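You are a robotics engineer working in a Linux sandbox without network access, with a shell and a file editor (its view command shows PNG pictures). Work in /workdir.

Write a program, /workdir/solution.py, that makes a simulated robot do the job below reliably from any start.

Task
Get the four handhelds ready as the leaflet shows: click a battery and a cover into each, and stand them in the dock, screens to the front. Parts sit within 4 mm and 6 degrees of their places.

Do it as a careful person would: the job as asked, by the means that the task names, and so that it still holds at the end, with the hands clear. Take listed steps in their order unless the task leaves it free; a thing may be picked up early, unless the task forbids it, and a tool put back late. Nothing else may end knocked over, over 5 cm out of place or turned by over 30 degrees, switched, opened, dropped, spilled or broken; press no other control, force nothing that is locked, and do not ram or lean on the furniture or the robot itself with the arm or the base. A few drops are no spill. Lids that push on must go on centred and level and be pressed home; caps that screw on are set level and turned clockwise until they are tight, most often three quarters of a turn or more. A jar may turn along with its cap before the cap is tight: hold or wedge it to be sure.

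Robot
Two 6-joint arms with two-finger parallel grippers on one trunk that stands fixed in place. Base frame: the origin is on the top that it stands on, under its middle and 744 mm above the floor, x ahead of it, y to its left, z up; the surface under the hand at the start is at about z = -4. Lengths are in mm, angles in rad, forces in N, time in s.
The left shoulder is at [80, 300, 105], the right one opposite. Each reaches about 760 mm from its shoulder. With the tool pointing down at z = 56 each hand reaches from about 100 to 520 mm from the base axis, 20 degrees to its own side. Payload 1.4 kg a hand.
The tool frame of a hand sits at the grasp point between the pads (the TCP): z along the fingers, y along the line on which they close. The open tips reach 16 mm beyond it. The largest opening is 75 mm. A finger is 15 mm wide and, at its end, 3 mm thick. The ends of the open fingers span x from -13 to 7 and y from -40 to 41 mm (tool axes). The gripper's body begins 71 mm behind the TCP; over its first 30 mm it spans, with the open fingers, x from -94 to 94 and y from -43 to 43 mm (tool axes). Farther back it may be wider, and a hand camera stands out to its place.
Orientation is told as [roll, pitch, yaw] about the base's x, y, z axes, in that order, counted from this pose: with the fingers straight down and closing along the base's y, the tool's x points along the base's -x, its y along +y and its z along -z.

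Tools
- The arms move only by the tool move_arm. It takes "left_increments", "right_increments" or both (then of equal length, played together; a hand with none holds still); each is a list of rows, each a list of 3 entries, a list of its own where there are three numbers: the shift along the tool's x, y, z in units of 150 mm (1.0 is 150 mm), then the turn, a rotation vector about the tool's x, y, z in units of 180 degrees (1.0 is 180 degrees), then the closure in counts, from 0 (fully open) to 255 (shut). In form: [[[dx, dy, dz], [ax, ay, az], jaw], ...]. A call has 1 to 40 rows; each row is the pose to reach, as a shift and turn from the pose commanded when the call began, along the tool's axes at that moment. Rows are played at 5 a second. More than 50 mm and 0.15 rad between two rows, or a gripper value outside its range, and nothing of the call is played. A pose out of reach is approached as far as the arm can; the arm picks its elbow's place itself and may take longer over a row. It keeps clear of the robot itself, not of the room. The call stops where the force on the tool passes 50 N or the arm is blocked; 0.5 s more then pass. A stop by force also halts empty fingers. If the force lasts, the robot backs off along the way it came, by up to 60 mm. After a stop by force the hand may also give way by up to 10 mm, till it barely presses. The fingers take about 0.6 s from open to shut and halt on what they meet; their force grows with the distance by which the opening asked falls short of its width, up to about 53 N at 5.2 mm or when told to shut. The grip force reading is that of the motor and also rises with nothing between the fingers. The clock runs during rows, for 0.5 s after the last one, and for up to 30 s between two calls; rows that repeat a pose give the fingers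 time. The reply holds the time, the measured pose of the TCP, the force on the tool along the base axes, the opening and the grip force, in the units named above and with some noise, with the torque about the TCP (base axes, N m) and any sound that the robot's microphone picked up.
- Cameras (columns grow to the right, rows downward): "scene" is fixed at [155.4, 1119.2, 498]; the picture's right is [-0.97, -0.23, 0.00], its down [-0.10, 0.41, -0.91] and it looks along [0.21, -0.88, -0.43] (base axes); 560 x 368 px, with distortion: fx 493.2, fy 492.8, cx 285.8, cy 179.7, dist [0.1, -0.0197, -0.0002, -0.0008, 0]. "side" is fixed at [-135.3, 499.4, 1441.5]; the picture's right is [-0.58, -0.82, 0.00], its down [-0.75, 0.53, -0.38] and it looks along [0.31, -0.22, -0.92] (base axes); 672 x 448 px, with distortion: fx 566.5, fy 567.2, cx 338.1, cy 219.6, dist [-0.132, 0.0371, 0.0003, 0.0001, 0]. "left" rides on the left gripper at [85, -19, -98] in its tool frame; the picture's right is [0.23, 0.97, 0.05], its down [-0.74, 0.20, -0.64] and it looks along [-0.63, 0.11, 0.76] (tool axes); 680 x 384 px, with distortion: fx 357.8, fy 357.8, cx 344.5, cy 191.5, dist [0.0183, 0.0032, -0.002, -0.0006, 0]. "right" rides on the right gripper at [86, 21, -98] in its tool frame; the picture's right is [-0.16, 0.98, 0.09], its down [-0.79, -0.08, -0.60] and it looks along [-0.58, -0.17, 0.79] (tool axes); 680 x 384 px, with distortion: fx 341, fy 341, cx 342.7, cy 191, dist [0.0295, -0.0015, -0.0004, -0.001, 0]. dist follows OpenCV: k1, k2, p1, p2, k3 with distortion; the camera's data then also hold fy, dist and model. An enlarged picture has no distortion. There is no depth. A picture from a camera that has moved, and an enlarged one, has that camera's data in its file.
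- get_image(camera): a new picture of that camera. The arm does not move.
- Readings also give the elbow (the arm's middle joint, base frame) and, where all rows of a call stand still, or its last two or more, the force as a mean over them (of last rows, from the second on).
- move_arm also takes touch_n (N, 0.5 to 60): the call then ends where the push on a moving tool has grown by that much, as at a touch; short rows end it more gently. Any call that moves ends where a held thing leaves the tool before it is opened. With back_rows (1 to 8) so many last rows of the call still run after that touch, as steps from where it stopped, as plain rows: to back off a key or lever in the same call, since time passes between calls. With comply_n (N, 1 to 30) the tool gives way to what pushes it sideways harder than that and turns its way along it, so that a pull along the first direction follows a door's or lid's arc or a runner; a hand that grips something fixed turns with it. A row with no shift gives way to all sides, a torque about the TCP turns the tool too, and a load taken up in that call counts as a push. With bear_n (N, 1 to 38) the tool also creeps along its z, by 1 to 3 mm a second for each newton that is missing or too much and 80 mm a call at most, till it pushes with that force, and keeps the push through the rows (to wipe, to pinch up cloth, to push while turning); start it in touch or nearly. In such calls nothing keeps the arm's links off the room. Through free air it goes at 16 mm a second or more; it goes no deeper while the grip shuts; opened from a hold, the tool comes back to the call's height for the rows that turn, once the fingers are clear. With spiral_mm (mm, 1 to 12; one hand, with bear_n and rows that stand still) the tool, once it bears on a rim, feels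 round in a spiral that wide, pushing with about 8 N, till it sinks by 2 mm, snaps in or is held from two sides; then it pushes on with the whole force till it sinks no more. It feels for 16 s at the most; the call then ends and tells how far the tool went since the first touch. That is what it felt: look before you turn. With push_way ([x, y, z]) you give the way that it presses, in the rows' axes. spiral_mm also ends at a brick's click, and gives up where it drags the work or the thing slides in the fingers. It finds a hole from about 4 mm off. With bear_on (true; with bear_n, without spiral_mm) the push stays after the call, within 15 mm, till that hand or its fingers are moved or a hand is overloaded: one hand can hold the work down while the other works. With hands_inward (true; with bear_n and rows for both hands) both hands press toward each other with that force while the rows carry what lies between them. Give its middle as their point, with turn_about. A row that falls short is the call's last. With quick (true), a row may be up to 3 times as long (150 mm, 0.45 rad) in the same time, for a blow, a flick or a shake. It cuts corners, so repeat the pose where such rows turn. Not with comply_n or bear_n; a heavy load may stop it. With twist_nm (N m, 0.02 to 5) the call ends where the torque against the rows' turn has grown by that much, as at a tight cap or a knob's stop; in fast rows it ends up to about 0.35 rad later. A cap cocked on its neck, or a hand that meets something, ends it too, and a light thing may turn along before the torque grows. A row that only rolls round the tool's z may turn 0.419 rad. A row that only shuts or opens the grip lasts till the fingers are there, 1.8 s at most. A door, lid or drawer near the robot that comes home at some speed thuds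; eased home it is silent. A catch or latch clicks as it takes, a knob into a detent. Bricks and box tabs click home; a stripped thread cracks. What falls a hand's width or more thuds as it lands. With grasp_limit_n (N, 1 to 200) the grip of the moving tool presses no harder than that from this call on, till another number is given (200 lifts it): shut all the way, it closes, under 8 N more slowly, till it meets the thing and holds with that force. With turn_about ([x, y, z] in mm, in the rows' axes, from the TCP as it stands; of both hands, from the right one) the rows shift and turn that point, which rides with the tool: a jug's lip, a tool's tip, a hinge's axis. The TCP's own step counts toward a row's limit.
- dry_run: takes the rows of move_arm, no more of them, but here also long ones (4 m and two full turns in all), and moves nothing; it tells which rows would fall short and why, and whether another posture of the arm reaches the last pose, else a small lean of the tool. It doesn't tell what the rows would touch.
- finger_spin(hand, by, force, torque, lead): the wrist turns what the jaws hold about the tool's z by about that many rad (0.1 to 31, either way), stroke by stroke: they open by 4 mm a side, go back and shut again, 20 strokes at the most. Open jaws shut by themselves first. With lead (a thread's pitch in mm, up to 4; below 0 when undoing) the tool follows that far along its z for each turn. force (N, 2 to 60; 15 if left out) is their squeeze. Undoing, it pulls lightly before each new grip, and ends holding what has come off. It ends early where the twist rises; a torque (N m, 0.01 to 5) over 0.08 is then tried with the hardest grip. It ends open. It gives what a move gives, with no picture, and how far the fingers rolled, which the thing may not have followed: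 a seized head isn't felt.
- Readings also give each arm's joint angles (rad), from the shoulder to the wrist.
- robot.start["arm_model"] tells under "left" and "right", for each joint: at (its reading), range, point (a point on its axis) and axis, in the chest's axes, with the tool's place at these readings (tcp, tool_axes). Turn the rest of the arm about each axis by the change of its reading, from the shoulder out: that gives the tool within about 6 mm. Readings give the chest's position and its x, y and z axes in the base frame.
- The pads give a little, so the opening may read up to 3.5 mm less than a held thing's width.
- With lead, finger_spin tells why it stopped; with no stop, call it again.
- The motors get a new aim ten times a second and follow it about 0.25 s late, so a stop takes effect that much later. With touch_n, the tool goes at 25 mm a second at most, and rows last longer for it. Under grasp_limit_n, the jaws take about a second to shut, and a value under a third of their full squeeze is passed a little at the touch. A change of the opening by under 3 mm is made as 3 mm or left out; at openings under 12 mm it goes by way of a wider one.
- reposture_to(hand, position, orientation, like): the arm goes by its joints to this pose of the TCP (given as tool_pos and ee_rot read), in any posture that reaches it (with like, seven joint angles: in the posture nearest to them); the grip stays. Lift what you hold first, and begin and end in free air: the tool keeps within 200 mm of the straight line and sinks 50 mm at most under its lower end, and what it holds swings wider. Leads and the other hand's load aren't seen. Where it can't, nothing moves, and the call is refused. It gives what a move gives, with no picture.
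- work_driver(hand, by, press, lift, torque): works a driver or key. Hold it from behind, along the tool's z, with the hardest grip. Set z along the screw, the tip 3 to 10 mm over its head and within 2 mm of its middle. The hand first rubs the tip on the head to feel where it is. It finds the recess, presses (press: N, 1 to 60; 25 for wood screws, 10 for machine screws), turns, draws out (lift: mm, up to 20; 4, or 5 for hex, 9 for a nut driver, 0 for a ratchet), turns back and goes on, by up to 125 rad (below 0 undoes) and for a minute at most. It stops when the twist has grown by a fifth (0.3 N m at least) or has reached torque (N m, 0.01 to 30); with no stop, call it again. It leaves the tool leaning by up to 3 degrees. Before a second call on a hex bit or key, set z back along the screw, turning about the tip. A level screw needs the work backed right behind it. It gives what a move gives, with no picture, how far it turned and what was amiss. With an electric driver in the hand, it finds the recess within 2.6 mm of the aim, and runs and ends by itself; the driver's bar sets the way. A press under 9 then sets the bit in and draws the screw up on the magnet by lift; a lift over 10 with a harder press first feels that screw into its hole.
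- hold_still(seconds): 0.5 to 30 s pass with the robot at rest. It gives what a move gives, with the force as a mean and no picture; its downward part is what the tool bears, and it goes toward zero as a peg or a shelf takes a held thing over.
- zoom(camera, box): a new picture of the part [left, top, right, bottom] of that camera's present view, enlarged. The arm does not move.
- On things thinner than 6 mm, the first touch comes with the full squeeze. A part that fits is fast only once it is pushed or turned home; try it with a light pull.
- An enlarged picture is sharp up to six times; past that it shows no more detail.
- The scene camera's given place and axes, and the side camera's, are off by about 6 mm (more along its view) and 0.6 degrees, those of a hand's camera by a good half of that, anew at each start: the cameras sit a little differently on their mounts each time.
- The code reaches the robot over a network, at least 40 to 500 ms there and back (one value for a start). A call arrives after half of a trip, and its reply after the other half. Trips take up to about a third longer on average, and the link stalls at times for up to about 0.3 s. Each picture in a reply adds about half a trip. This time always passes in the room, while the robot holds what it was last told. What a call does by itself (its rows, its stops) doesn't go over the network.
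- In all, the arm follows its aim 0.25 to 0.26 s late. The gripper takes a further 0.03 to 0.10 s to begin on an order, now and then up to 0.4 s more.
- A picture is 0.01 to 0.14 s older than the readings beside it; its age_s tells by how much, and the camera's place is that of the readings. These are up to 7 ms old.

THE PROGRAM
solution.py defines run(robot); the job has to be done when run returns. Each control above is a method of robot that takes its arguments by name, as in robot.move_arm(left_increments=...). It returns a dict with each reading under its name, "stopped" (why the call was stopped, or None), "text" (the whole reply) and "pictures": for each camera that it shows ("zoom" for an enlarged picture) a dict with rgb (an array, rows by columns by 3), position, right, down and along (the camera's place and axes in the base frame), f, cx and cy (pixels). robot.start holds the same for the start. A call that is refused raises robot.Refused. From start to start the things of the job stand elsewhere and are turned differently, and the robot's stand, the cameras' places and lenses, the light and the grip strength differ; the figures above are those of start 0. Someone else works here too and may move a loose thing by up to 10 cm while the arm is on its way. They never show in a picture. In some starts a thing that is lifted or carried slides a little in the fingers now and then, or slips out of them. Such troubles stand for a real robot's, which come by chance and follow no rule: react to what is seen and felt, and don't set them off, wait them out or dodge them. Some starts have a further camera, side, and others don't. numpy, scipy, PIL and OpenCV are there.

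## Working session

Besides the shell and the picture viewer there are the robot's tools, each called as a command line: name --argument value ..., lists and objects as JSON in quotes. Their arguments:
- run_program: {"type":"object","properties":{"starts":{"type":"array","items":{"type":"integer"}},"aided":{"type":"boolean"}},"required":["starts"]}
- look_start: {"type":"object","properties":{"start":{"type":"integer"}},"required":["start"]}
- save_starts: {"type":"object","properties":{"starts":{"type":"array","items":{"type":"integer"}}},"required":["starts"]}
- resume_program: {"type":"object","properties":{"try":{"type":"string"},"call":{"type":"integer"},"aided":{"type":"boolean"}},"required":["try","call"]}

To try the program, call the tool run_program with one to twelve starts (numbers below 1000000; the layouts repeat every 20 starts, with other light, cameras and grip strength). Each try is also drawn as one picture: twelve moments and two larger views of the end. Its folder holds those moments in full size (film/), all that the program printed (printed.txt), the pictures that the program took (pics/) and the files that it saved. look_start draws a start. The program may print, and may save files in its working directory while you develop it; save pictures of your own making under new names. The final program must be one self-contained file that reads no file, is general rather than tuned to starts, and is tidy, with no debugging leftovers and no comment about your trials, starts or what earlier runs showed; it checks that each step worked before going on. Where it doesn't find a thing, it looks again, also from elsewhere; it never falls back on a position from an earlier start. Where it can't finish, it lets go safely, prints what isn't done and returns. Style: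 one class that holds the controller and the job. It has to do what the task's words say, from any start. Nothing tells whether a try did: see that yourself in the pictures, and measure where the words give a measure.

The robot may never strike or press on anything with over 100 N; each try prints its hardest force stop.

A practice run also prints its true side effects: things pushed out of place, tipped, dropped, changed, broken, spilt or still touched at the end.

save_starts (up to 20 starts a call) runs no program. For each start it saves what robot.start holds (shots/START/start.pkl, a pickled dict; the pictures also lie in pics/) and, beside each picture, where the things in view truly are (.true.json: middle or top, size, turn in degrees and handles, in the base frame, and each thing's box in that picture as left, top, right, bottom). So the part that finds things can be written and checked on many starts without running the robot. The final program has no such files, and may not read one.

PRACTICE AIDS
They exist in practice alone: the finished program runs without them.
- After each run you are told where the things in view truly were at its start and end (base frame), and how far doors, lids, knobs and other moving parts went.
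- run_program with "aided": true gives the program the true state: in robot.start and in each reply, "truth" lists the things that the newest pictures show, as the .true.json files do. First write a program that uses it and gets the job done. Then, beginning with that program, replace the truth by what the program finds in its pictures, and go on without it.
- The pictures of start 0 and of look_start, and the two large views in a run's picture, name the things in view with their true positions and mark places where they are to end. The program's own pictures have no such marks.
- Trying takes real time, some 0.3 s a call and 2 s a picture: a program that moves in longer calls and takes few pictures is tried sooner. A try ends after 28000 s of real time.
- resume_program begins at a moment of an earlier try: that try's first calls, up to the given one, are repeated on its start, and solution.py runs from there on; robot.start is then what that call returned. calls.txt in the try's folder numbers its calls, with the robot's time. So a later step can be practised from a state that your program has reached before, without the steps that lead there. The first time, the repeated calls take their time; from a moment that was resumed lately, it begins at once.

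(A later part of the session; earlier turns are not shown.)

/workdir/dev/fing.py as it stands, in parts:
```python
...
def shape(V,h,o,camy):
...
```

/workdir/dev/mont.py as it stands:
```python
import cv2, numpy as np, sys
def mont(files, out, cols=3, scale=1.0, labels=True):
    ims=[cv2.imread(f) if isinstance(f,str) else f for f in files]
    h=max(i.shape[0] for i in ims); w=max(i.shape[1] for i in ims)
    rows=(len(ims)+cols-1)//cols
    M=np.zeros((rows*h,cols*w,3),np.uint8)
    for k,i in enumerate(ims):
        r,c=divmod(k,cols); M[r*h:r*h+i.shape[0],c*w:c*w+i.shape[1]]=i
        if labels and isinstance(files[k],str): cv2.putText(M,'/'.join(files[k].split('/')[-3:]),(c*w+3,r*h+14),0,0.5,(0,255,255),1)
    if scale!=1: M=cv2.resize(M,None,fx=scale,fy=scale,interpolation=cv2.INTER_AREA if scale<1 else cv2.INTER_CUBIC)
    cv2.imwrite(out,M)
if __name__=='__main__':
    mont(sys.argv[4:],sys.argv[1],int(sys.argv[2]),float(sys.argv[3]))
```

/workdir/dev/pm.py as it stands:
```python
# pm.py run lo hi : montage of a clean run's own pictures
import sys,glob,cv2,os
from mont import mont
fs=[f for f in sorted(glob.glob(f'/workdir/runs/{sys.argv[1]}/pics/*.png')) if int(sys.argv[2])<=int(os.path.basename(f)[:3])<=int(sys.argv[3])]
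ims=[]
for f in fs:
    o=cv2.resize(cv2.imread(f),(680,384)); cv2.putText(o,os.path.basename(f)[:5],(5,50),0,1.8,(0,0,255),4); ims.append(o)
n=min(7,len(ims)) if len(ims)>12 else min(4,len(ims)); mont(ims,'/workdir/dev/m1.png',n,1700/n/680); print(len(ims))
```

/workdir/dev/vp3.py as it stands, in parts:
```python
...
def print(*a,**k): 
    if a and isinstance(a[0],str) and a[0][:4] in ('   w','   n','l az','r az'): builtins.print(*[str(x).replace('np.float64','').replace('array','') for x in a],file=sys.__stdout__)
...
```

View /workdir/dev/m1.png

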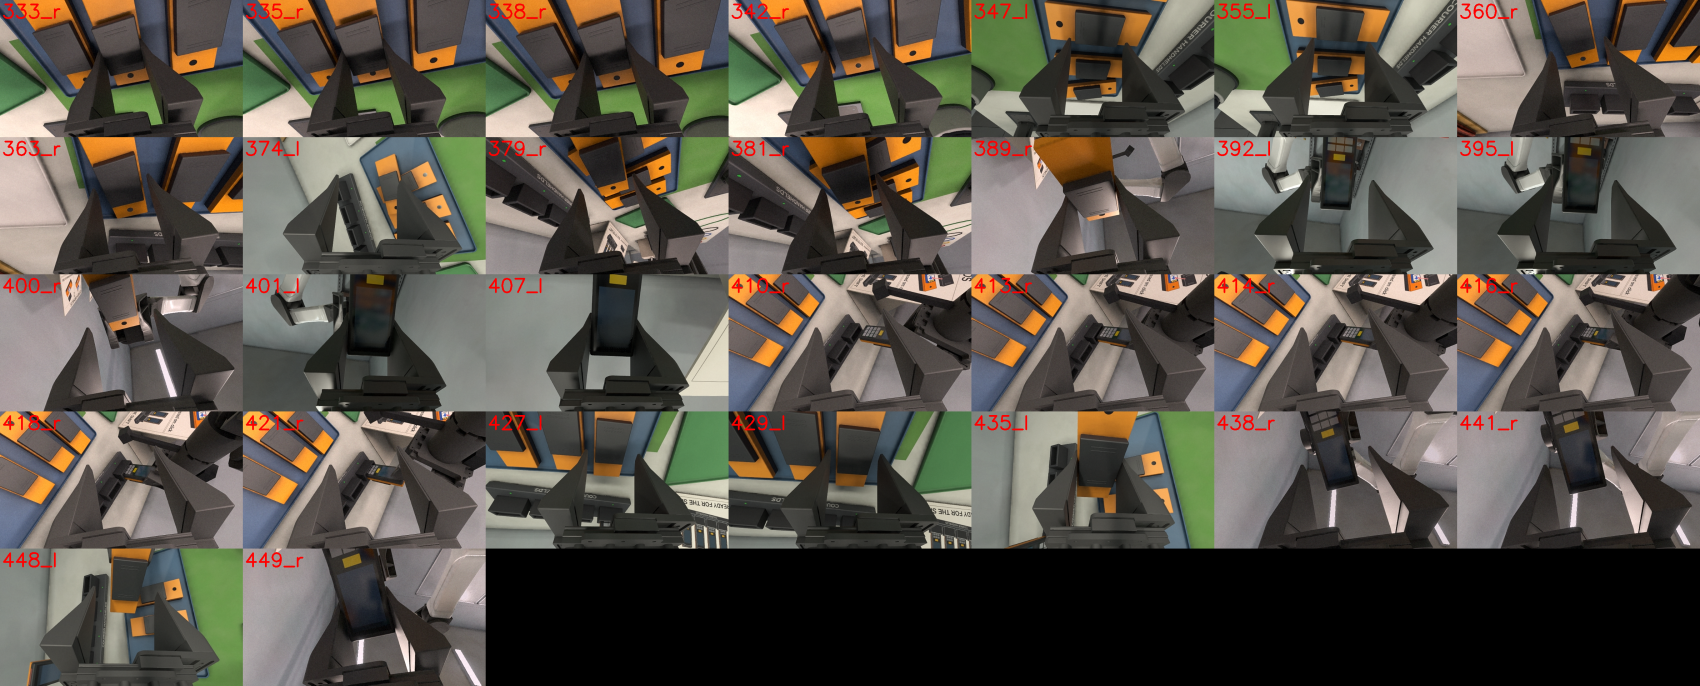

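run_program --starts '[312,313,314,315,316,317,318,319,52361,731006,118815,940013]'

```text
start 312: the program ran to its end; ended at 711 s after 506 calls; force stops 0; side effects: none; picture: runs/040_start312/film.png
truly, at the start (base frame, mm): charging dock middle [459.0, 13.0, 26.0], turned -105.0 degrees; handheld middle [242.0, 168.0, 12.0], turned 78.0 degrees; handheld middle [242.0, 72.0, 12.0], turned 70.0 degrees; handheld middle [242.0, -22.0, 12.0], turned -87.0 degrees; handheld middle [241.0, -117.0, 12.0], turned 96.0 degrees; battery middle [249.0, 391.0, 10.0], turned -124.0 degrees; battery cover middle [223.0, -241.0, 7.0], turned -176.0 degrees; battery middle [264.0, 298.0, 7.0], turned -86.0 degrees; battery cover middle [230.0, -315.0, 7.0], turned 83.0 degrees; battery middle [345.0, 375.0, 7.0], turned -96.0 degrees; battery cover middle [325.0, -235.0, 7.0], turned 149.0 degrees; battery middle [324.0, 305.0, 7.0], turned 6.0 degrees; battery cover middle [313.0, -325.0, 7.0], turned 72.0 degrees; battery tray middle [298.0, 336.0, 2.0], turned -97.0 degrees; cover tray middle [270.0, -277.0, 3.0], turned -96.0 degrees; leaflet middle [555.0, 458.0, 131.0], turned -102.0 degrees
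truly, at the end (base frame, mm): charging dock middle [459.0, 13.0, 26.0], turned -105.0 degrees; handheld middle [438.0, -106.0, 92.0], turned 75.0 degrees; handheld middle [459.0, -28.0, 92.0], turned 75.0 degrees; handheld middle [501.0, 125.0, 92.0], turned 75.0 degrees; handheld middle [480.0, 49.0, 92.0], turned 75.0 degrees; battery middle [490.0, 46.0, 90.0], turned 75.0 degrees; battery cover middle [495.0, 44.0, 88.0], turned 75.0 degrees; battery middle [447.0, -108.0, 90.0], turned 75.0 degrees; battery cover middle [452.0, -110.0, 88.0], turned 75.0 degrees; battery middle [511.0, 123.0, 90.0], turned 75.0 degrees; battery middle [469.0, -31.0, 90.0], turned 75.0 degrees; battery cover middle [474.0, -32.0, 88.0], turned -105.0 degrees; battery tray middle [298.0, 336.0, 2.0], turned -97.0 degrees; cover tray middle [270.0, -277.0, 3.0], turned -95.0 degrees; teal t-shirt middle [253.0, -533.0, 37.0], its own corners (two of the hem, then the upper outer ends) [[243.0, -498.0, 3.0], [228.0, -520.0, 3.0], [266.0, -607.0, 2.0], [193.0, -429.0, 2.0]], the middle of its top edge [285.0, -481.0, 4.0], 19% lying open; returns basket middle [249.0, -527.0, 19.0], turned -94.0 degrees
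All four handhelds stand in the dock.

start 313: the program ran to its end; ended at 863 s after 554 calls; force stops 0; side effects: none; picture: runs/040_start313/film.png
truly, at the start (base frame, mm): charging dock middle [424.0, 186.0, 26.0], turned -82.0 degrees; handheld middle [240.0, 294.0, 10.0], turned 98.0 degrees; handheld middle [252.0, 213.0, 10.0], turned 96.0 degrees; handheld middle [269.0, 133.0, 10.0], turned -82.0 degrees; handheld middle [274.0, 53.0, 10.0], turned 108.0 degrees; battery middle [188.0, 480.0, 6.0], turned -90.0 degrees; battery cover middle [260.0, -95.0, 5.0], turned 1.0 degrees; battery middle [210.0, 406.0, 6.0], turned -118.0 degrees; battery cover middle [276.0, -177.0, 5.0], turned 107.0 degrees; battery middle [256.0, 521.0, 6.0], turned 166.0 degrees; battery cover middle [351.0, -90.0, 5.0], turned -73.0 degrees; battery middle [283.0, 454.0, 6.0], turned -33.0 degrees; battery cover middle [354.0, -175.0, 5.0], turned 180.0 degrees; teal t-shirt middle [335.0, -401.0, 35.0], its own corners (two of the hem, then the upper outer ends) [[319.0, -368.0, 1.0], [308.0, -393.0, 1.0], [361.0, -471.0, 0.0], [256.0, -310.0, 0.0]], the middle of its top edge [357.0, -343.0, 2.0], 19% lying open; returns basket middle [329.0, -396.0, 17.0], turned -83.0 degrees; folded orange t-shirt middle [612.0, -348.0, 55.0], turned -83.0 degrees
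truly, at the end (base frame, mm): charging dock middle [424.0, 186.0, 26.0], turned -82.0 degrees; handheld middle [430.0, 228.0, 94.0], turned 98.0 degrees; handheld middle [442.0, 146.0, 94.0], turned 98.0 degrees; handheld middle [454.0, 63.0, 94.0], turned 98.0 degrees; handheld middle [418.0, 311.0, 94.0], turned 98.0 degrees; battery middle [465.0, 64.0, 92.0], turned 98.0 degrees; battery cover middle [446.0, 230.0, 91.0], turned -82.0 degrees; battery middle [428.0, 312.0, 92.0], turned 99.0 degrees; battery cover middle [433.0, 313.0, 91.0], turned 98.0 degrees; battery middle [452.0, 148.0, 92.0], turned 98.0 degrees; battery cover middle [470.0, 65.0, 90.0], turned -82.0 degrees; battery middle [441.0, 230.0, 92.0], turned 98.0 degrees; battery cover middle [458.0, 149.0, 91.0], turned -82.0 degrees; teal t-shirt middle [335.0, -401.0, 35.0], its own corners (two of the hem, then the upper outer ends) [[319.0, -368.0, 1.0], [308.0, -393.0, 1.0], [361.0, -471.0, 0.0], [256.0, -310.0, 0.0]], the middle of its top edge [357.0, -343.0, 2.0], 19% lying open; battery tray middle [231.0, 466.0, 0.0], turned -67.0 degrees; returns basket middle [329.0, -396.0, 17.0], turned -83.0 degrees
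All four handhelds stand in the dock.

start 314: the program ran to its end; ended at 608 s after 534 calls; force stops 0; side effects: none; picture: runs/040_start314/film.png
truly, at the start (base frame, mm): charging dock middle [451.0, 0.0, 30.0], turned -94.0 degrees; handheld middle [278.0, 131.0, 14.0], turned -103.0 degrees; handheld middle [276.0, 47.0, 14.0], turned 89.0 degrees; handheld middle [270.0, -28.0, 14.0], turned 92.0 degrees; handheld middle [273.0, -122.0, 14.0], turned 89.0 degrees; battery middle [234.0, 352.0, 10.0], turned 102.0 degrees; battery cover middle [261.0, -242.0, 9.0], turned 92.0 degrees; battery middle [271.0, 268.0, 10.0], turned 99.0 degrees; battery cover middle [249.0, -322.0, 9.0], turned -82.0 degrees; battery middle [324.0, 360.0, 10.0], turned 96.0 degrees; battery cover middle [361.0, -257.0, 9.0], turned -115.0 degrees; battery middle [338.0, 294.0, 10.0], turned 103.0 degrees; battery cover middle [339.0, -334.0, 9.0], turned 155.0 degrees; cover tray middle [299.0, -290.0, 5.0], turned -100.0 degrees; battery tray middle [292.0, 321.0, 4.0], turned -72.0 degrees; leaflet middle [590.0, 426.0, 136.0], turned -91.0 degrees
truly, at the end (base frame, mm): charging dock middle [451.0, 0.0, 30.0], turned -94.0 degrees; handheld middle [460.0, -42.0, 99.0], turned 86.0 degrees; handheld middle [455.0, -127.0, 99.0], turned 86.0 degrees; handheld middle [465.0, 41.0, 99.0], turned 86.0 degrees; handheld middle [471.0, 125.0, 99.0], turned 86.0 degrees; battery middle [476.0, 40.0, 97.0], turned 86.0 degrees; battery cover middle [487.0, 124.0, 95.0], turned 87.0 degrees; battery middle [465.0, -128.0, 97.0], turned 86.0 degrees; battery cover middle [471.0, -129.0, 95.0], turned -93.0 degrees; battery middle [481.0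, 125.0, 97.0], turned 86.0 degrees; battery cover middle [481.0, 40.0, 95.0], turned -94.0 degrees; battery middle [471.0, -43.0, 97.0], turned 87.0 degrees; battery cover middle [476.0, -43.0, 95.0], turned 86.0 degrees; battery tray middle [292.0, 321.0, 4.0], turned -72.0 degrees; cover tray middle [300.0, -291.0, 5.0], turned -100.0 degrees; teal t-shirt middle [277.0, -553.0, 39.0], its own corners (two of the hem, then the upper outer ends) [[266.0, -518.0, 5.0], [252.0, -541.0, 5.0], [293.0, -627.0, 4.0], [213.0, -452.0, 4.0]], the middle of its top edge [308.0, -500.0, 6.0], 19% lying open
All four handhelds stand in the dock.

start 315: the program ran to its end; ended at 675 s after 589 calls; force stops 0; side effects: none; picture: runs/040_start315/film.png
truly, at the start (base frame, mm): charging dock middle [452.0, 75.0, 28.0], turned -72.0 degrees; handheld middle [231.0, 179.0, 13.0], turned 99.0 degrees; handheld middle [233.0, 106.0, 13.0], turned 90.0 degrees; handheld middle [242.0, -3.0, 13.0], turned 99.0 degrees; handheld middle [244.0, -82.0, 13.0], turned 93.0 degrees; battery middle [213.0, 417.0, 9.0], turned 2.0 degrees; battery cover middle [264.0, -225.0, 8.0], turned 83.0 degrees; battery middle [188.0, 344.0, 9.0], turned 78.0 degrees; battery cover middle [249.0, -313.0, 8.0], turned 75.0 degrees; battery middle [285.0, 410.0, 9.0], turned -110.0 degrees; battery cover middle [346.0, -215.0, 8.0], turned -37.0 degrees; battery middle [276.0, 350.0, 9.0], turned -94.0 degrees; battery cover middle [355.0, -295.0, 8.0], turned -78.0 degrees; cover tray middle [298.0, -260.0, 4.0], turned -90.0 degrees; leaflet middle [459.0, 498.0, 126.0], turned -80.0 degrees; battery tray middle [246.0, 379.0, 4.0], turned -93.0 degrees
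truly, at the end (base frame, mm): charging dock middle [452.0, 75.0, 28.0], turned -72.0 degrees; handheld middle [476.0, 41.0, 94.0], turned 108.0 degrees; handheld middle [501.0, -36.0, 94.0], turned 108.0 degrees; handheld middle [451.0, 116.0, 94.0], turned 108.0 degrees; handheld middle [425.0, 192.0, 94.0], turned 108.0 degrees; battery middle [460.0, 119.0, 92.0], turned 108.0 degrees; battery cover middle [490.0, 46.0, 91.0], turned -72.0 degrees; battery middle [511.0, -32.0, 92.0], turned 108.0 degrees; battery cover middle [516.0, -31.0, 91.0], turned -72.0 degrees; battery middle [435.0, 196.0, 92.0], turned 109.0 degrees; battery cover middle [440.0, 197.0, 91.0], turned -71.0 degrees; battery middle [486.0, 44.0, 92.0], turned 109.0 degrees; battery cover middle [465.0, 121.0, 91.0], turned -72.0 degrees; battery tray middle [246.0, 379.0, 4.0], turned -93.0 degrees; cover tray middle [296.0, -261.0, 4.0], turned -90.0 degrees; teal t-shirt middle [330.0, -503.0, 39.0], its own corners (two of the hem, then the upper outer ends) [[315.0, -470.0, 5.0], [303.0, -495.0, 5.0], [354.0, -574.0, 4.0], [254.0, -410.0, 4.0]], the middle of its top edge [354.0, -447.0, 6.0], 19% lying open
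Setback: the left arm has no free way.
Setback: the left arm has no free way.
Setback: the left arm has no free way.
Setback: the left arm has no free way.
All four handhelds stand in the dock.

start 316: the program ran to its end; ended at 700 s after 560 calls; force stops 0; side effects: none; picture: runs/040_start316/film.png
truly, at the start (base frame, mm): charging dock middle [481.0, 128.0, 23.0], turned -87.0 degrees; handheld middle [277.0, 258.0, 8.0], turned -95.0 degrees; handheld middle [274.0, 181.0, 8.0], turned 88.0 degrees; handheld middle [271.0, 103.0, 8.0], turned 88.0 degrees; handheld middle [275.0, 12.0, 8.0], turned 90.0 degrees; battery middle [232.0, 464.0, 4.0], turned -14.0 degrees; battery cover middle [275.0, -152.0, 3.0], turned 16.0 degrees; battery middle [255.0, 386.0, 4.0], turned 49.0 degrees; battery cover middle [295.0, -223.0, 3.0], turned 111.0 degrees; battery middle [317.0, 467.0, 4.0], turned 101.0 degrees; battery cover middle [380.0, -118.0, 3.0], turned -102.0 degrees; battery middle [328.0, 395.0, 4.0], turned 114.0 degrees; battery cover middle [396.0, -203.0, 3.0], turned 42.0 degrees; teal t-shirt middle [334.0, -450.0, 34.0], its own corners (two of the hem, then the upper outer ends) [[321.0, -417.0, -1.0], [308.0, -441.0, -1.0], [356.0, -522.0, -1.0], [263.0, -354.0, -1.0]], the middle of its top edge [361.0, -395.0, 1.0], 19% lying open; cover tray middle [328.0, -173.0, -1.0], turned -81.0 degrees; returns basket middle [329.0, -445.0, 16.0], turned -88.0 degrees
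truly, at the end (base frame, mm): charging dock middle [481.0, 128.0, 23.0], turned -87.0 degrees; handheld middle [499.0, 8.0, 89.0], turned 93.0 degrees; handheld middle [495.0, 89.0, 89.0], turned 93.0 degrees; handheld middle [490.0, 169.0, 89.0], turned 93.0 degrees; handheld middle [486.0, 249.0, 89.0], turned 93.0 degrees; battery middle [510.0, 8.0, 87.0], turned 92.0 degrees; battery cover middle [515.0, 8.0, 86.0], turned -87.0 degrees; battery middle [501.0, 170.0, 87.0], turned 93.0 degrees; battery cover middle [501.0, 250.0, 86.0], turned 93.0 degrees; battery middle [496.0, 250.0, 87.0], turned 93.0 degrees; battery cover middle [510.0, 89.0, 86.0], turned -87.0 degrees; battery middle [506.0, 89.0, 87.0], turned 92.0 degrees; battery cover middle [506.0, 170.0, 86.0], turned 93.0 degrees; battery tray middle [279.0, 430.0, -2.0], turned -80.0 degrees; teal t-shirt middle [334.0, -450.0, 34.0], its own corners (two of the hem, then the upper outer ends) [[321.0, -417.0, -1.0], [308.0, -441.0, -1.0], [356.0, -522.0, -1.0], [263.0, -354.0, -1.0]], the middle of its top edge [361.0, -395.0, 1.0], 19% lying open; returns basket middle [329.0, -445.0, 16.0], turned -88.0 degrees
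Setback: the right arm has no free way.
All four handhelds stand in the dock.

start 317: the program ran to its end; ended at 721 s after 524 calls; force stops 0; side effects: none; picture: runs/040_start317/film.png
truly, at the start (base frame, mm): charging dock middle [455.0, 42.0, 20.0], turned -100.0 degrees; handheld middle [224.0, 172.0, 5.0], turned 95.0 degrees; handheld middle [246.0, 92.0, 5.0], turned -88.0 degrees; handheld middle [256.0, 7.0, 5.0], turned -106.0 degrees; handheld middle [271.0, -95.0, 5.0], turned 94.0 degrees; battery middle [180.0, 358.0, 1.0], turned 5.0 degrees; battery cover middle [266.0, -246.0, 0.0], turned 122.0 degrees; battery middle [209.0, 290.0, 1.0], turned -109.0 degrees; battery cover middle [255.0, -341.0, 0.0], turned 90.0 degrees; battery middle [280.0, 350.0, 1.0], turned -101.0 degrees; battery cover middle [356.0, -241.0, 0.0], turned -78.0 degrees; battery middle [286.0, 287.0, 1.0], turned 102.0 degrees; battery cover middle [363.0, -323.0, 0.0], turned 48.0 degrees; cover tray middle [310.0, -286.0, -4.0], turned -85.0 degrees; battery tray middle [248.0, 319.0, -5.0], turned -86.0 degrees; leaflet middle [511.0, 481.0, 131.0], turned -85.0 degrees
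truly, at the end (base frame, mm): charging dock middle [455.0, 42.0, 20.0], turned -100.0 degrees; handheld middle [459.0, 1.0, 85.0], turned 80.0 degrees; handheld middle [446.0, -77.0, 85.0], turned 80.0 degrees; handheld middle [473.0, 79.0, 85.0], turned 80.0 degrees; handheld middle [486.0, 158.0, 85.0], turned 80.0 degrees; battery middle [456.0, -79.0, 83.0], turned 80.0 degrees; battery cover middle [474.0, -1.0, 82.0], turned -100.0 degrees; battery middle [470.0, 0.0, 83.0], turned 80.0 degrees; battery cover middle [488.0, 77.0, 82.0], turned -100.0 degrees; battery middle [496.0, 157.0, 83.0], turned 80.0 degrees; battery cover middle [461.0, -80.0, 82.0], turned 80.0 degrees; battery middle [483.0, 78.0, 83.0], turned 80.0 degrees; battery cover middle [501.0, 156.0, 82.0], turned 80.0 degrees; battery tray middle [252.0, 318.0, -5.0], turned -87.0 degrees; cover tray middle [309.0, -283.0, -4.0], turned -85.0 degrees; teal t-shirt middle [335.0, -540.0, 31.0], its own corners (two of the hem, then the upper outer ends) [[320.0, -508.0, -4.0], [308.0, -532.0, -4.0], [361.0, -611.0, -4.0], [258.0, -449.0, -4.0]], the middle of its top edge [358.0, -483.0, -2.0], 19% lying open
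Setback: a battery slipped out of the fingers.
Setback: a cover is no longer at its place.
Setback: a cover is no longer at its place.
All four handhelds stand in the dock.

start 318: the program ran to its end; ended at 667 s after 533 calls; force stops 0; side effects: none; picture: runs/040_start318/film.png
truly, at the start (base frame, mm): charging dock middle [443.0, 184.0, 20.0], turned -76.0 degrees; handheld middle [230.0, 272.0, 5.0], turned 87.0 degrees; handheld middle [246.0, 183.0, 5.0], turned 90.0 degrees; handheld middle [263.0, 86.0, 5.0], turned 112.0 degrees; handheld middle [282.0, 4.0, 5.0], turned 100.0 degrees; battery middle [164.0, 465.0, 1.0], turned -58.0 degrees; battery cover middle [270.0, -125.0, 0.0], turned 176.0 degrees; battery middle [179.0, 390.0, 1.0], turned 83.0 degrees; battery cover middle [273.0, -214.0, 0.0], turned -162.0 degrees; battery middle [246.0, 467.0, 1.0], turned 89.0 degrees; battery cover middle [365.0, -116.0, 0.0], turned 62.0 degrees; battery middle [267.0, 411.0, 1.0], turned 82.0 degrees; battery cover middle [376.0, -191.0, 0.0], turned -78.0 degrees; teal t-shirt middle [344.0, -421.0, 31.0], its own corners (two of the hem, then the upper outer ends) [[328.0, -388.0, -4.0], [317.0, -413.0, -4.0], [370.0, -491.0, -4.0], [265.0, -330.0, -4.0]], the middle of its top edge [366.0, -364.0, -2.0], 19% lying open; returns basket middle [338.0, -416.0, 13.0], turned -83.0 degrees; cover tray middle [317.0, -161.0, -4.0], turned -84.0 degrees
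truly, at the end (base frame, mm): charging dock middle [443.0, 184.0, 20.0], turned -76.0 degrees; handheld middle [484.0, 68.0, 87.0], turned 104.0 degrees; handheld middle [464.0, 147.0, 87.0], turned 104.0 degrees; handheld middle [424.0, 305.0, 87.0], turned 104.0 degrees; handheld middle [444.0, 226.0, 87.0], turned 104.0 degrees; battery middle [434.0, 307.0, 85.0], turned 104.0 degrees; battery cover middle [479.0, 151.0, 84.0], turned -76.0 degrees; battery middle [474.0, 150.0, 85.0], turned 104.0 degrees; battery cover middle [459.0, 230.0, 84.0], turned 104.0 degrees; battery middle [454.0, 228.0, 85.0], turned 105.0 degrees; battery cover middle [499.0, 72.0, 84.0], turned -75.0 degrees; battery middle [494.0, 71.0, 85.0], turned 104.0 degrees; battery cover middle [439.0, 309.0, 84.0], turned -76.0 degrees; battery tray middle [215.0, 438.0, -4.0], turned -87.0 degrees; teal t-shirt middle [344.0, -421.0, 31.0], its own corners (two of the hem, then the upper outer ends) [[328.0, -388.0, -4.0], [317.0, -413.0, -4.0], [370.0, -491.0, -4.0], [265.0, -330.0, -4.0]], the middle of its top edge [366.0, -364.0, -2.0], 19% lying open; returns basket middle [338.0, -416.0, 13.0], turned -83.0 degrees
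All four handhelds stand in the dock.

start 319: the program ran to its end; ended at 641 s after 502 calls; force stops 0; side effects: none; picture: runs/040_start319/film.png
truly, at the start (base frame, mm): charging dock middle [465.0, 7.0, 24.0], turned -91.0 degrees; handheld middle [300.0, 152.0, 9.0], turned 81.0 degrees; handheld middle [272.0, 77.0, 9.0], turned 72.0 degrees; handheld middle [265.0, 0.0, 9.0], turned 84.0 degrees; handheld middle [240.0, -74.0, 9.0], turned 74.0 degrees; battery middle [263.0, 380.0, 5.0], turned 32.0 degrees; battery cover middle [238.0, -226.0, 4.0], turned 83.0 degrees; battery middle [276.0, 293.0, 5.0], turned 22.0 degrees; battery cover middle [227.0, -315.0, 4.0], turned 167.0 degrees; battery middle [330.0, 396.0, 5.0], turned -99.0 degrees; battery cover middle [339.0, -263.0, 4.0], turned 98.0 degrees; battery middle [343.0, 322.0, 5.0], turned -120.0 degrees; battery cover middle [336.0, -335.0, 4.0], turned -6.0 degrees; cover tray middle [283.0, -287.0, 0.0], turned -97.0 degrees; battery tray middle [297.0, 341.0, -1.0], turned -78.0 degrees; leaflet middle [568.0, 430.0, 125.0], turned -101.0 degrees
truly, at the end (base frame, mm): charging dock middle [465.0, 7.0, 24.0], turned -91.0 degrees; handheld middle [475.0, -113.0, 89.0], turned 89.0 degrees; handheld middle [476.0, -33.0, 89.0], turned 89.0 degrees; handheld middle [477.0, 46.0, 89.0], turned 89.0 degrees; handheld middle [478.0, 126.0, 89.0], turned 89.0 degrees; battery middle [485.0, -113.0, 87.0], turned 89.0 degrees; battery cover middle [491.0, -33.0, 86.0], turned -91.0 degrees; battery middle [486.0, -33.0, 87.0], turned 89.0 degrees; battery cover middle [493.0, 126.0, 86.0], turned 89.0 degrees; battery middle [488.0, 126.0, 87.0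], turned 89.0 degrees; battery cover middle [492.0, 46.0, 86.0], turned 89.0 degrees; battery middle [487.0, 46.0, 87.0], turned 89.0 degrees; battery cover middle [490.0, -113.0, 86.0], turned 89.0 degrees; battery tray middle [297.0, 341.0, -1.0], turned -78.0 degrees; cover tray middle [283.0, -287.0, 0.0], turned -97.0 degrees; teal t-shirt middle [271.0, -545.0, 34.0], its own corners (two of the hem, then the upper outer ends) [[260.0, -511.0, 0.0], [246.0, -534.0, 0.0], [287.0, -619.0, 0.0], [207.0, -444.0, -1.0]], the middle of its top edge [302.0, -492.0, 2.0], 19% lying open
All four handhelds stand in the dock.

start 52361: the program ran to its end; ended at 799 s after 566 calls; force stops 0; side effects: none; picture: runs/040_start52361/film.png
truly, at the start (base frame, mm): charging dock middle [481.0, 155.0, 23.0], turned -96.0 degrees; handheld middle [284.0, 241.0, 9.0], turned 92.0 degrees; handheld middle [278.0, 175.0, 9.0], turned 93.0 degrees; handheld middle [281.0, 94.0, 9.0], turned 93.0 degrees; handheld middle [285.0, 12.0, 9.0], turned -73.0 degrees; battery middle [222.0, 457.0, 5.0], turned 24.0 degrees; battery cover middle [254.0, -124.0, 3.0], turned 72.0 degrees; battery middle [254.0, 386.0, 5.0], turned 70.0 degrees; battery cover middle [266.0, -205.0, 3.0], turned -179.0 degrees; battery middle [306.0, 473.0, 5.0], turned -79.0 degrees; battery cover middle [347.0, -134.0, 3.0], turned 0.0 degrees; battery middle [322.0, 416.0, 5.0], turned 115.0 degrees; battery cover middle [347.0, -207.0, 3.0], turned 91.0 degrees; teal t-shirt middle [305.0, -428.0, 34.0], its own corners (two of the hem, then the upper outer ends) [[292.0, -394.0, 0.0], [278.0, -418.0, 0.0], [324.0, -501.0, -1.0], [235.0, -331.0, -1.0]], the middle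 of its top edge [332.0, -374.0, 2.0], 19% lying open; returns basket middle [299.0, -423.0, 18.0], turned -89.0 degrees; cover tray middle [292.0, -168.0, -1.0], turned -90.0 degrees
truly, at the end (base frame, mm): charging dock middle [480.0, 155.0, 23.0], turned -96.0 degrees; handheld middle [480.0, 37.0, 87.0], turned 84.0 degrees; handheld middle [488.0, 115.0, 87.0], turned 84.0 degrees; handheld middle [496.0, 193.0, 87.0], turned 84.0 degrees; handheld middle [503.0, 271.0, 87.0], turned 84.0 degrees; battery middle [506.0, 192.0, 85.0], turned 84.0 degrees; battery cover middle [495.0, 36.0, 84.0], turned 84.0 degrees; battery middle [498.0, 114.0, 85.0], turned 84.0 degrees; battery cover middle [518.0, 270.0, 84.0], turned -96.0 degrees; battery middle [513.0, 270.0, 85.0], turned 84.0 degrees; battery cover middle [503.0, 114.0, 84.0], turned 84.0 degrees; battery middle [490.0, 36.0, 85.0], turned 84.0 degrees; battery cover middle [510.0, 192.0, 84.0], turned 84.0 degrees; teal t-shirt middle [305.0, -428.0, 34.0], its own corners (two of the hem, then the upper outer ends) [[292.0, -394.0, 0.0], [278.0, -418.0, 0.0], [324.0, -501.0, -1.0], [235.0, -331.0, -1.0]], the middle of its top edge [332.0, -374.0, 2.0], 19% lying open; battery tray middle [272.0, 432.0, 0.0], turned -73.0 degrees; returns basket middle [299.0, -423.0, 18.0], turned -89.0 degrees
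Setback: a handheld with cover slipped out of the fingers.
All four handhelds stand in the dock.

start 731006: the program ran to its end; ended at 785 s after 553 calls; force stops 0; side effects: none; picture: runs/040_start731006/film.png
truly, at the start (base frame, mm): charging dock middle [410.0, 54.0, 29.0], turned -77.0 degrees; handheld middle [213.0, 201.0, 13.0], turned 90.0 degrees; handheld middle [213.0, 116.0, 13.0], turned 90.0 degrees; handheld middle [213.0, 31.0, 13.0], turned 90.0 degrees; handheld middle [213.0, -54.0, 13.0], turned -87.0 degrees; battery middle [199.0, 418.0, 9.0], turned 98.0 degrees; battery cover middle [214.0, -184.0, 8.0], turned -75.0 degrees; battery middle [193.0, 351.0, 9.0], turned -169.0 degrees; battery cover middle [218.0, -258.0, 8.0], turned 101.0 degrees; battery middle [285.0, 417.0, 9.0], turned 3.0 degrees; battery cover middle [315.0, -175.0, 8.0], turned 91.0 degrees; battery middle [288.0, 336.0, 9.0], turned 107.0 degrees; battery cover middle [322.0, -248.0, 8.0], turned -93.0 degrees; cover tray middle [267.0, -219.0, 3.0], turned -87.0 degrees; folded orange t-shirt middle [544.0, -464.0, 58.0], turned -90.0 degrees; folded orange t-shirt middle [545.0, -469.0, 37.0], turned -88.0 degrees
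truly, at the end (base frame, mm): charging dock middle [410.0, 54.0, 29.0], turned -77.0 degrees; handheld middle [431.0, 15.0, 98.0], turned 103.0 degrees; handheld middle [450.0, -66.0, 98.0], turned 103.0 degrees; handheld middle [412.0, 97.0, 98.0], turned 103.0 degrees; handheld middle [393.0, 180.0, 98.0], turned 103.0 degrees; battery middle [442.0, 18.0, 96.0], turned 103.0 degrees; battery cover middle [447.0, 19.0, 95.0], turned -77.0 degrees; battery middle [461.0, -64.0, 96.0], turned 103.0 degrees; battery cover middle [409.0, 183.0, 95.0], turned -77.0 degrees; battery middle [404.0, 182.0, 96.0], turned 103.0 degrees; battery cover middle [466.0, -63.0, 95.0], turned -77.0 degrees; battery middle [423.0, 100.0, 96.0], turned 103.0 degrees; battery cover middle [428.0, 101.0, 95.0], turned -77.0 degrees; battery tray middle [245.0, 375.0, 3.0], turned -94.0 degrees; teal t-shirt middle [263.0, -486.0, 38.0], its own corners (two of the hem, then the upper outer ends) [[250.0, -452.0, 4.0], [237.0, -476.0, 4.0], [281.0, -559.0, 3.0], [195.0, -388.0, 3.0]], the middle of its top edge [291.0, -432.0, 5.0], 19% lying open; returns basket middle [258.0, -481.0, 20.0], turned -90.0 degrees
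Setback: a battery slipped out of the fingers.
Setback: a battery slipped out of the fingers.
All four handhelds stand in the dock.

start 118815: the program ran to its end; ended at 754 s after 575 calls; force stops 0; side effects: none; picture: runs/040_start118815/film.png
truly, at the start (base frame, mm): charging dock middle [452.0, 75.0, 28.0], turned -72.0 degrees; handheld middle [231.0, 179.0, 13.0], turned 99.0 degrees; handheld middle [233.0, 106.0, 13.0], turned 90.0 degrees; handheld middle [242.0, -3.0, 13.0], turned 99.0 degrees; handheld middle [244.0, -82.0, 13.0], turned 93.0 degrees; battery middle [213.0, 417.0, 9.0], turned 2.0 degrees; battery cover middle [264.0, -225.0, 8.0], turned 83.0 degrees; battery middle [188.0, 344.0, 9.0], turned 78.0 degrees; battery cover middle [249.0, -313.0, 8.0], turned 75.0 degrees; battery middle [285.0, 410.0, 9.0], turned -110.0 degrees; battery cover middle [346.0, -215.0, 8.0], turned -37.0 degrees; battery middle [276.0, 350.0, 9.0], turned -94.0 degrees; battery cover middle [355.0, -295.0, 8.0], turned -78.0 degrees; cover tray middle [298.0, -260.0, 4.0], turned -90.0 degrees; leaflet middle [459.0, 498.0, 126.0], turned -80.0 degrees; battery tray middle [246.0, 379.0, 4.0], turned -93.0 degrees
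truly, at the end (base frame, mm): charging dock middle [452.0, 75.0, 28.0], turned -72.0 degrees; handheld middle [502.0, -37.0, 94.0], turned 108.0 degrees; handheld middle [476.0, 40.0, 94.0], turned 108.0 degrees; handheld middle [451.0, 116.0, 94.0], turned 108.0 degrees; handheld middle [425.0, 193.0, 94.0], turned 108.0 degrees; battery middle [460.0, 120.0, 92.0], turned 108.0 degrees; battery cover middle [439.0, 198.0, 91.0], turned 108.0 degrees; battery middle [486.0, 43.0, 92.0], turned 108.0 degrees; battery cover middle [491.0, 45.0, 91.0], turned -72.0 degrees; battery middle [435.0, 197.0, 92.0], turned 109.0 degrees; battery cover middle [516.0, -32.0, 91.0], turned 108.0 degrees; battery middle [512.0, -33.0, 92.0], turned 108.0 degrees; battery cover middle [465.0, 121.0, 91.0], turned -72.0 degrees; battery tray middle [246.0, 379.0, 4.0], turned -93.0 degrees; cover tray middle [298.0, -260.0, 4.0], turned -90.0 degrees; teal t-shirt middle [330.0, -503.0, 39.0], its own corners (two of the hem, then the upper outer ends) [[315.0, -470.0, 5.0], [303.0, -495.0, 5.0], [354.0, -574.0, 4.0], [254.0, -410.0, 4.0]], the middle of its top edge [354.0, -447.0, 6.0], 19% lying open
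Setback: the left arm has no free way.
Setback: the left arm has no free way.
Setback: the left arm has no free way.
Setback: the left arm has no free way.
All four handhelds stand in the dock.

start 940013: the program ran to its end; ended at 849 s after 596 calls; force stops 0; side effects: none; picture: runs/040_start940013/film.png
truly, at the start (base frame, mm): charging dock middle [424.0, 186.0, 26.0], turned -82.0 degrees; handheld middle [240.0, 294.0, 10.0], turned 98.0 degrees; handheld middle [252.0, 213.0, 10.0], turned 96.0 degrees; handheld middle [269.0, 133.0, 10.0], turned -82.0 degrees; handheld middle [274.0, 53.0, 10.0], turned 108.0 degrees; battery middle [188.0, 480.0, 6.0], turned -90.0 degrees; battery cover middle [260.0, -95.0, 5.0], turned 1.0 degrees; battery middle [210.0, 406.0, 6.0], turned -118.0 degrees; battery cover middle [276.0, -177.0, 5.0], turned 107.0 degrees; battery middle [256.0, 521.0, 6.0], turned 166.0 degrees; battery cover middle [351.0, -90.0, 5.0], turned -73.0 degrees; battery middle [283.0, 454.0, 6.0], turned -33.0 degrees; battery cover middle [354.0, -175.0, 5.0], turned 180.0 degrees; teal t-shirt middle [335.0, -401.0, 35.0], its own corners (two of the hem, then the upper outer ends) [[319.0, -368.0, 1.0], [308.0, -393.0, 1.0], [361.0, -471.0, 0.0], [256.0, -310.0, 0.0]], the middle of its top edge [357.0, -343.0, 2.0], 19% lying open; returns basket middle [329.0, -396.0, 17.0], turned -83.0 degrees; folded orange t-shirt middle [612.0, -348.0, 55.0], turned -83.0 degrees
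truly, at the end (base frame, mm): charging dock middle [424.0, 185.0, 26.0], turned -82.0 degrees; handheld middle [454.0, 63.0, 94.0], turned 98.0 degrees; handheld middle [442.0, 146.0, 94.0], turned 98.0 degrees; handheld middle [430.0, 228.0, 94.0], turned 98.0 degrees; handheld middle [418.0, 311.0, 94.0], turned 98.0 degrees; battery middle [441.0, 230.0, 92.0], turned 98.0 degrees; battery cover middle [469.0, 65.0, 91.0], turned -82.0 degrees; battery middle [428.0, 313.0, 92.0], turned 98.0 degrees; battery cover middle [433.0, 313.0, 91.0], turned 98.0 degrees; battery middle [452.0, 148.0, 92.0], turned 98.0 degrees; battery cover middle [457.0, 148.0, 91.0], turned 98.0 degrees; battery middle [464.0, 65.0, 92.0], turned 98.0 degrees; battery cover middle [445.0, 231.0, 91.0], turned -82.0 degrees; teal t-shirt middle [335.0, -401.0, 35.0], its own corners (two of the hem, then the upper outer ends) [[319.0, -368.0, 1.0], [308.0, -393.0, 1.0], [361.0, -471.0, 0.0], [256.0, -310.0, 0.0]], the middle of its top edge [357.0, -343.0, 2.0], 19% lying open; battery tray middle [231.0, 466.0, 0.0], turned -67.0 degrees; returns basket middle [329.0, -396.0, 17.0], turned -83.0 degrees
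All four handhelds stand in the dock.
```

```bash
cd /workdir/dev; python pm.py 040_start312 330 510
```

```text
49
```

View /workdir/dev/m1.png

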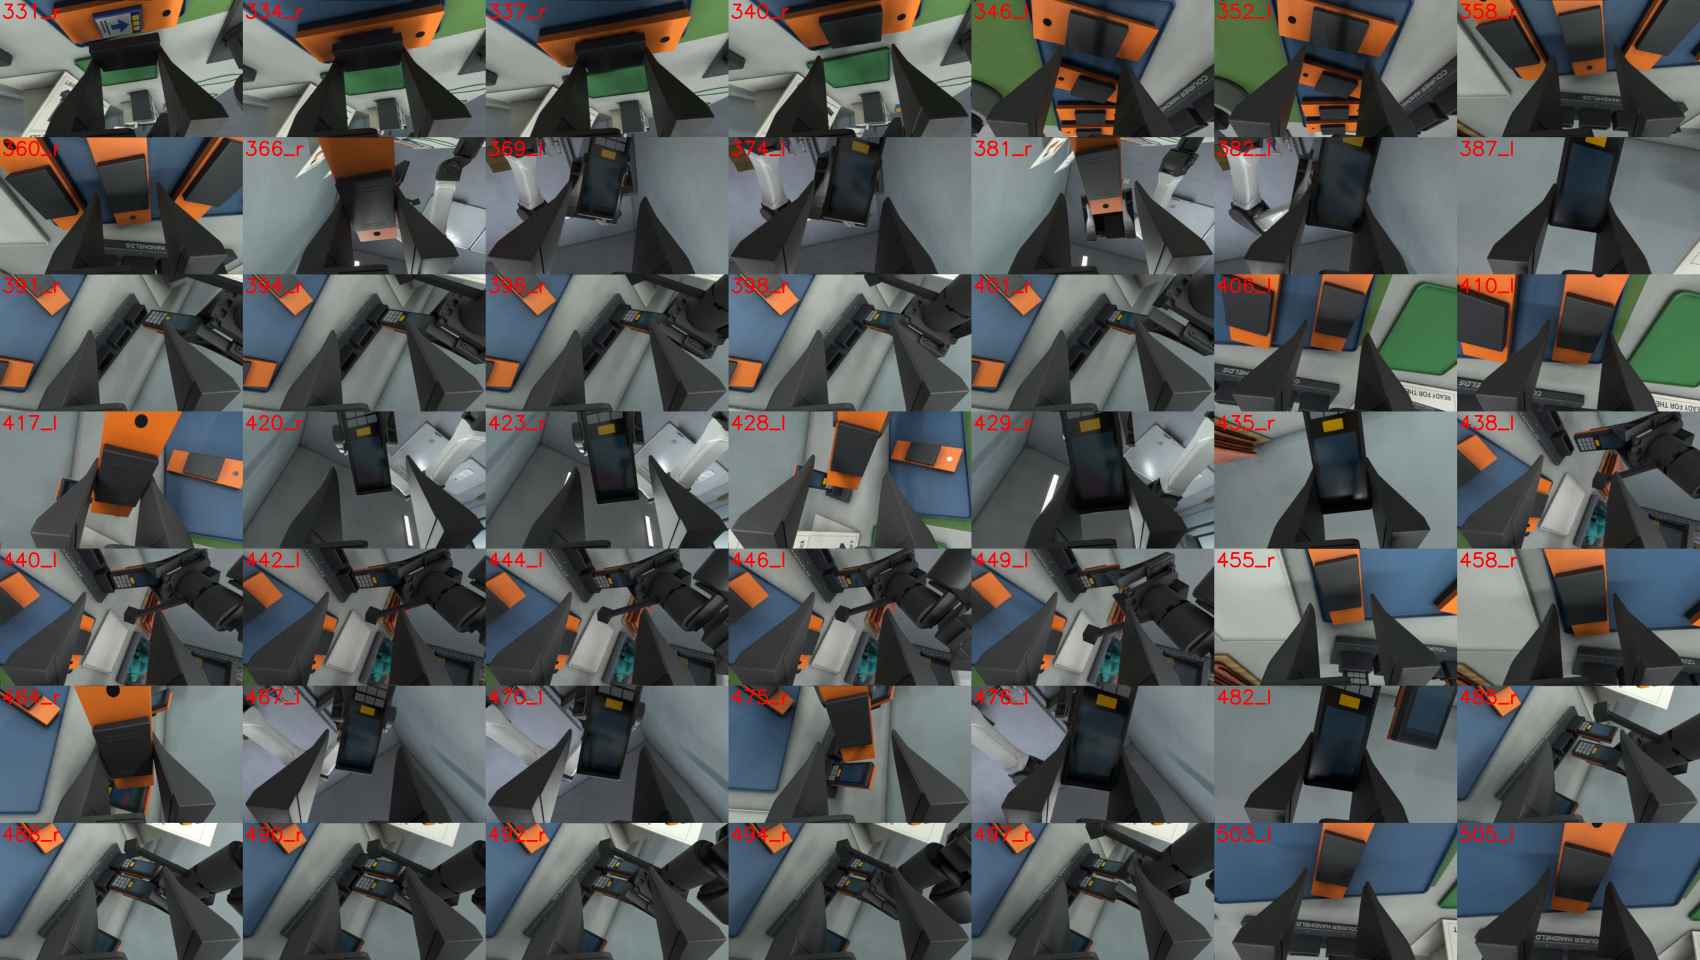

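```bash
cd /workdir; for r in 040_start315 040_start118815 040_start316; do echo $r; awk '{if($4=="dry_run"){n++; if(n==1)s=$1" "$2} else {if(n>2) print "  dry x"n" from call "s; n=0}}' runs/$r/calls.txt; awk 'NR>1 && $2-p>9{print "  gap",$0,$2-p} {p=$2}' runs/$r/calls.txt; done; grep -c "free way" runs/03[3-9]*/printed.txt | grep -v ":0"
```

```text
040_start315
  dry x8 from call 86 118.3
  dry x9 from call 130 163.2
  dry x17 from call 168 204.5
  gap 55 81.8 s dry_run 30.1
040_start118815
  dry x9 from call 86 135.3
  dry x9 from call 130 188.4
  dry x17 from call 176 244.6
  gap 55 92.3 s dry_run 30.3
040_start316
  dry x9 from call 205 256.2
  gap 55 86.8 s dry_run 30.3
runs/034_start155/printed.txt:4
runs/034_start175/printed.txt:4
```

View /workdir/runs/040_start312/film.png

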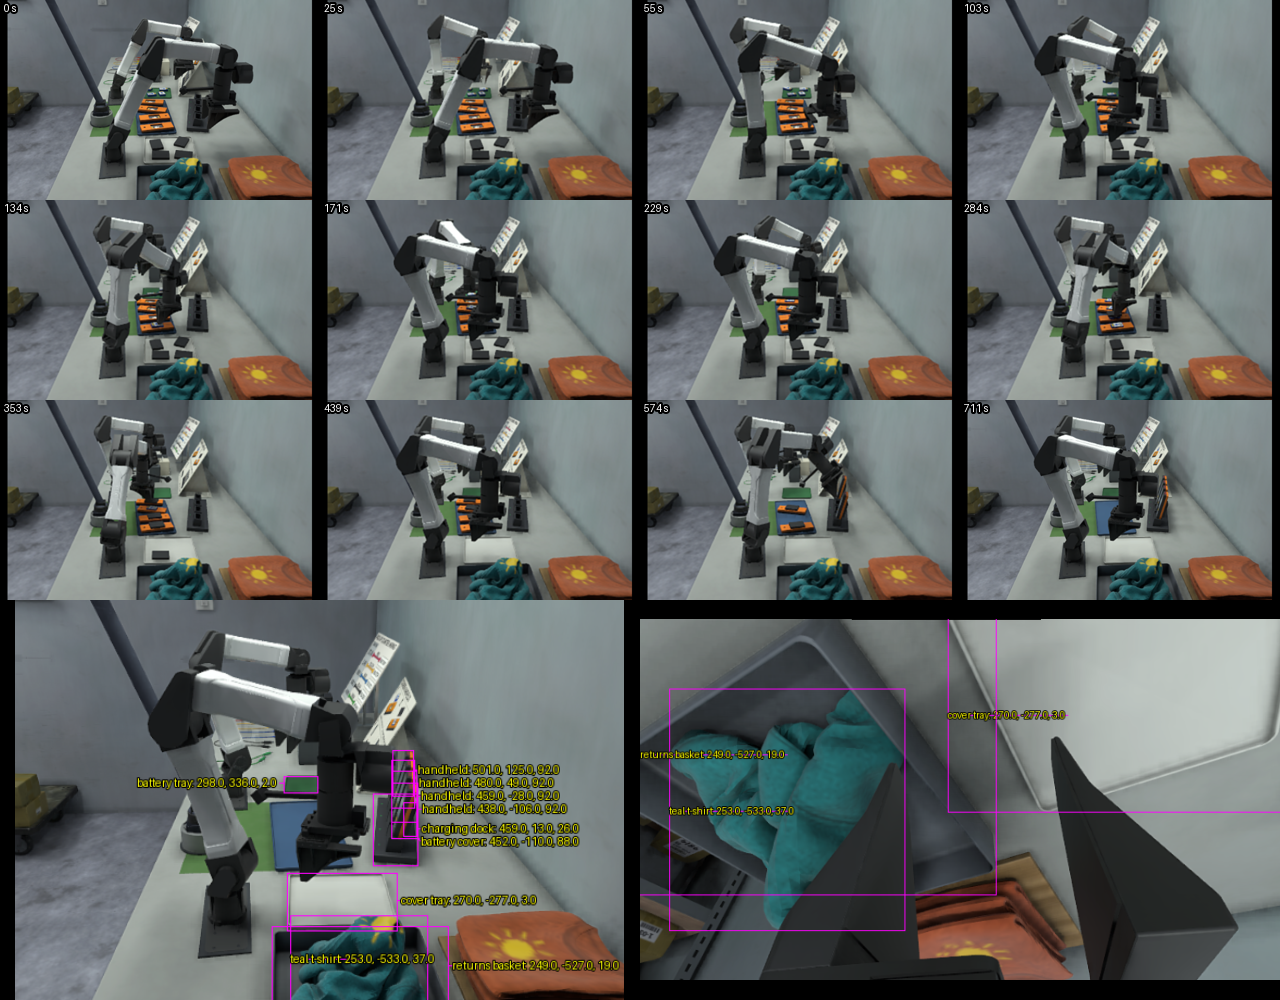

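```bash
cd /workdir; ls runs/040_start312/film; ls runs/040_start312/pics | tail -30 | tr '\n' ' '
```

```text
00_0s.png
01_25s.png
02_55s.png
03_103s.png
04_134s.png
05_171s.png
06_229s.png
07_284s.png
08_353s.png
09_439s.png
10_574s.png
11_711s.png
503_left.json 503_left.png 505_left.json 505_left.png 511_left.json 511_left.png 514_right.json 514_right.png 517_right.json 517_right.png 523_left.json 523_left.png 524_right.json 524_right.png 530_right.json 530_right.png 533_left.json 533_left.png 535_left.json 535_left.png 538_left.json 538_left.png 540_left.json 540_left.png 542_left.json 542_left.png 545_left.json 545_left.png 550_left.json 550_left.png 
```

```bash
cd /workdir; python - <<'EOF'
import cv2,numpy as np
a=cv2.imread('runs/040_start312/film/10_574s.png'); print(a.shape)
h,w=a.shape[:2]
c=a[int(h*.33):int(h*.72),int(w*.55):int(w*.75)]
c=cv2.resize(c,None,fx=800/c.shape[0],fy=800/c.shape[0],interpolation=cv2.INTER_CUBIC)
b=cv2.imread('runs/040_start312/pics/550_left.png'); b=cv2.resize(b,(1063,600))
out=np.zeros((800,c.shape[1]+1063,3),np.uint8); out[:,:c.shape[1]]=c; out[:600,c.shape[1]:]=b
cv2.imwrite('dev/m2.png',out)
EOF
```

```text
(400, 640, 3)
```

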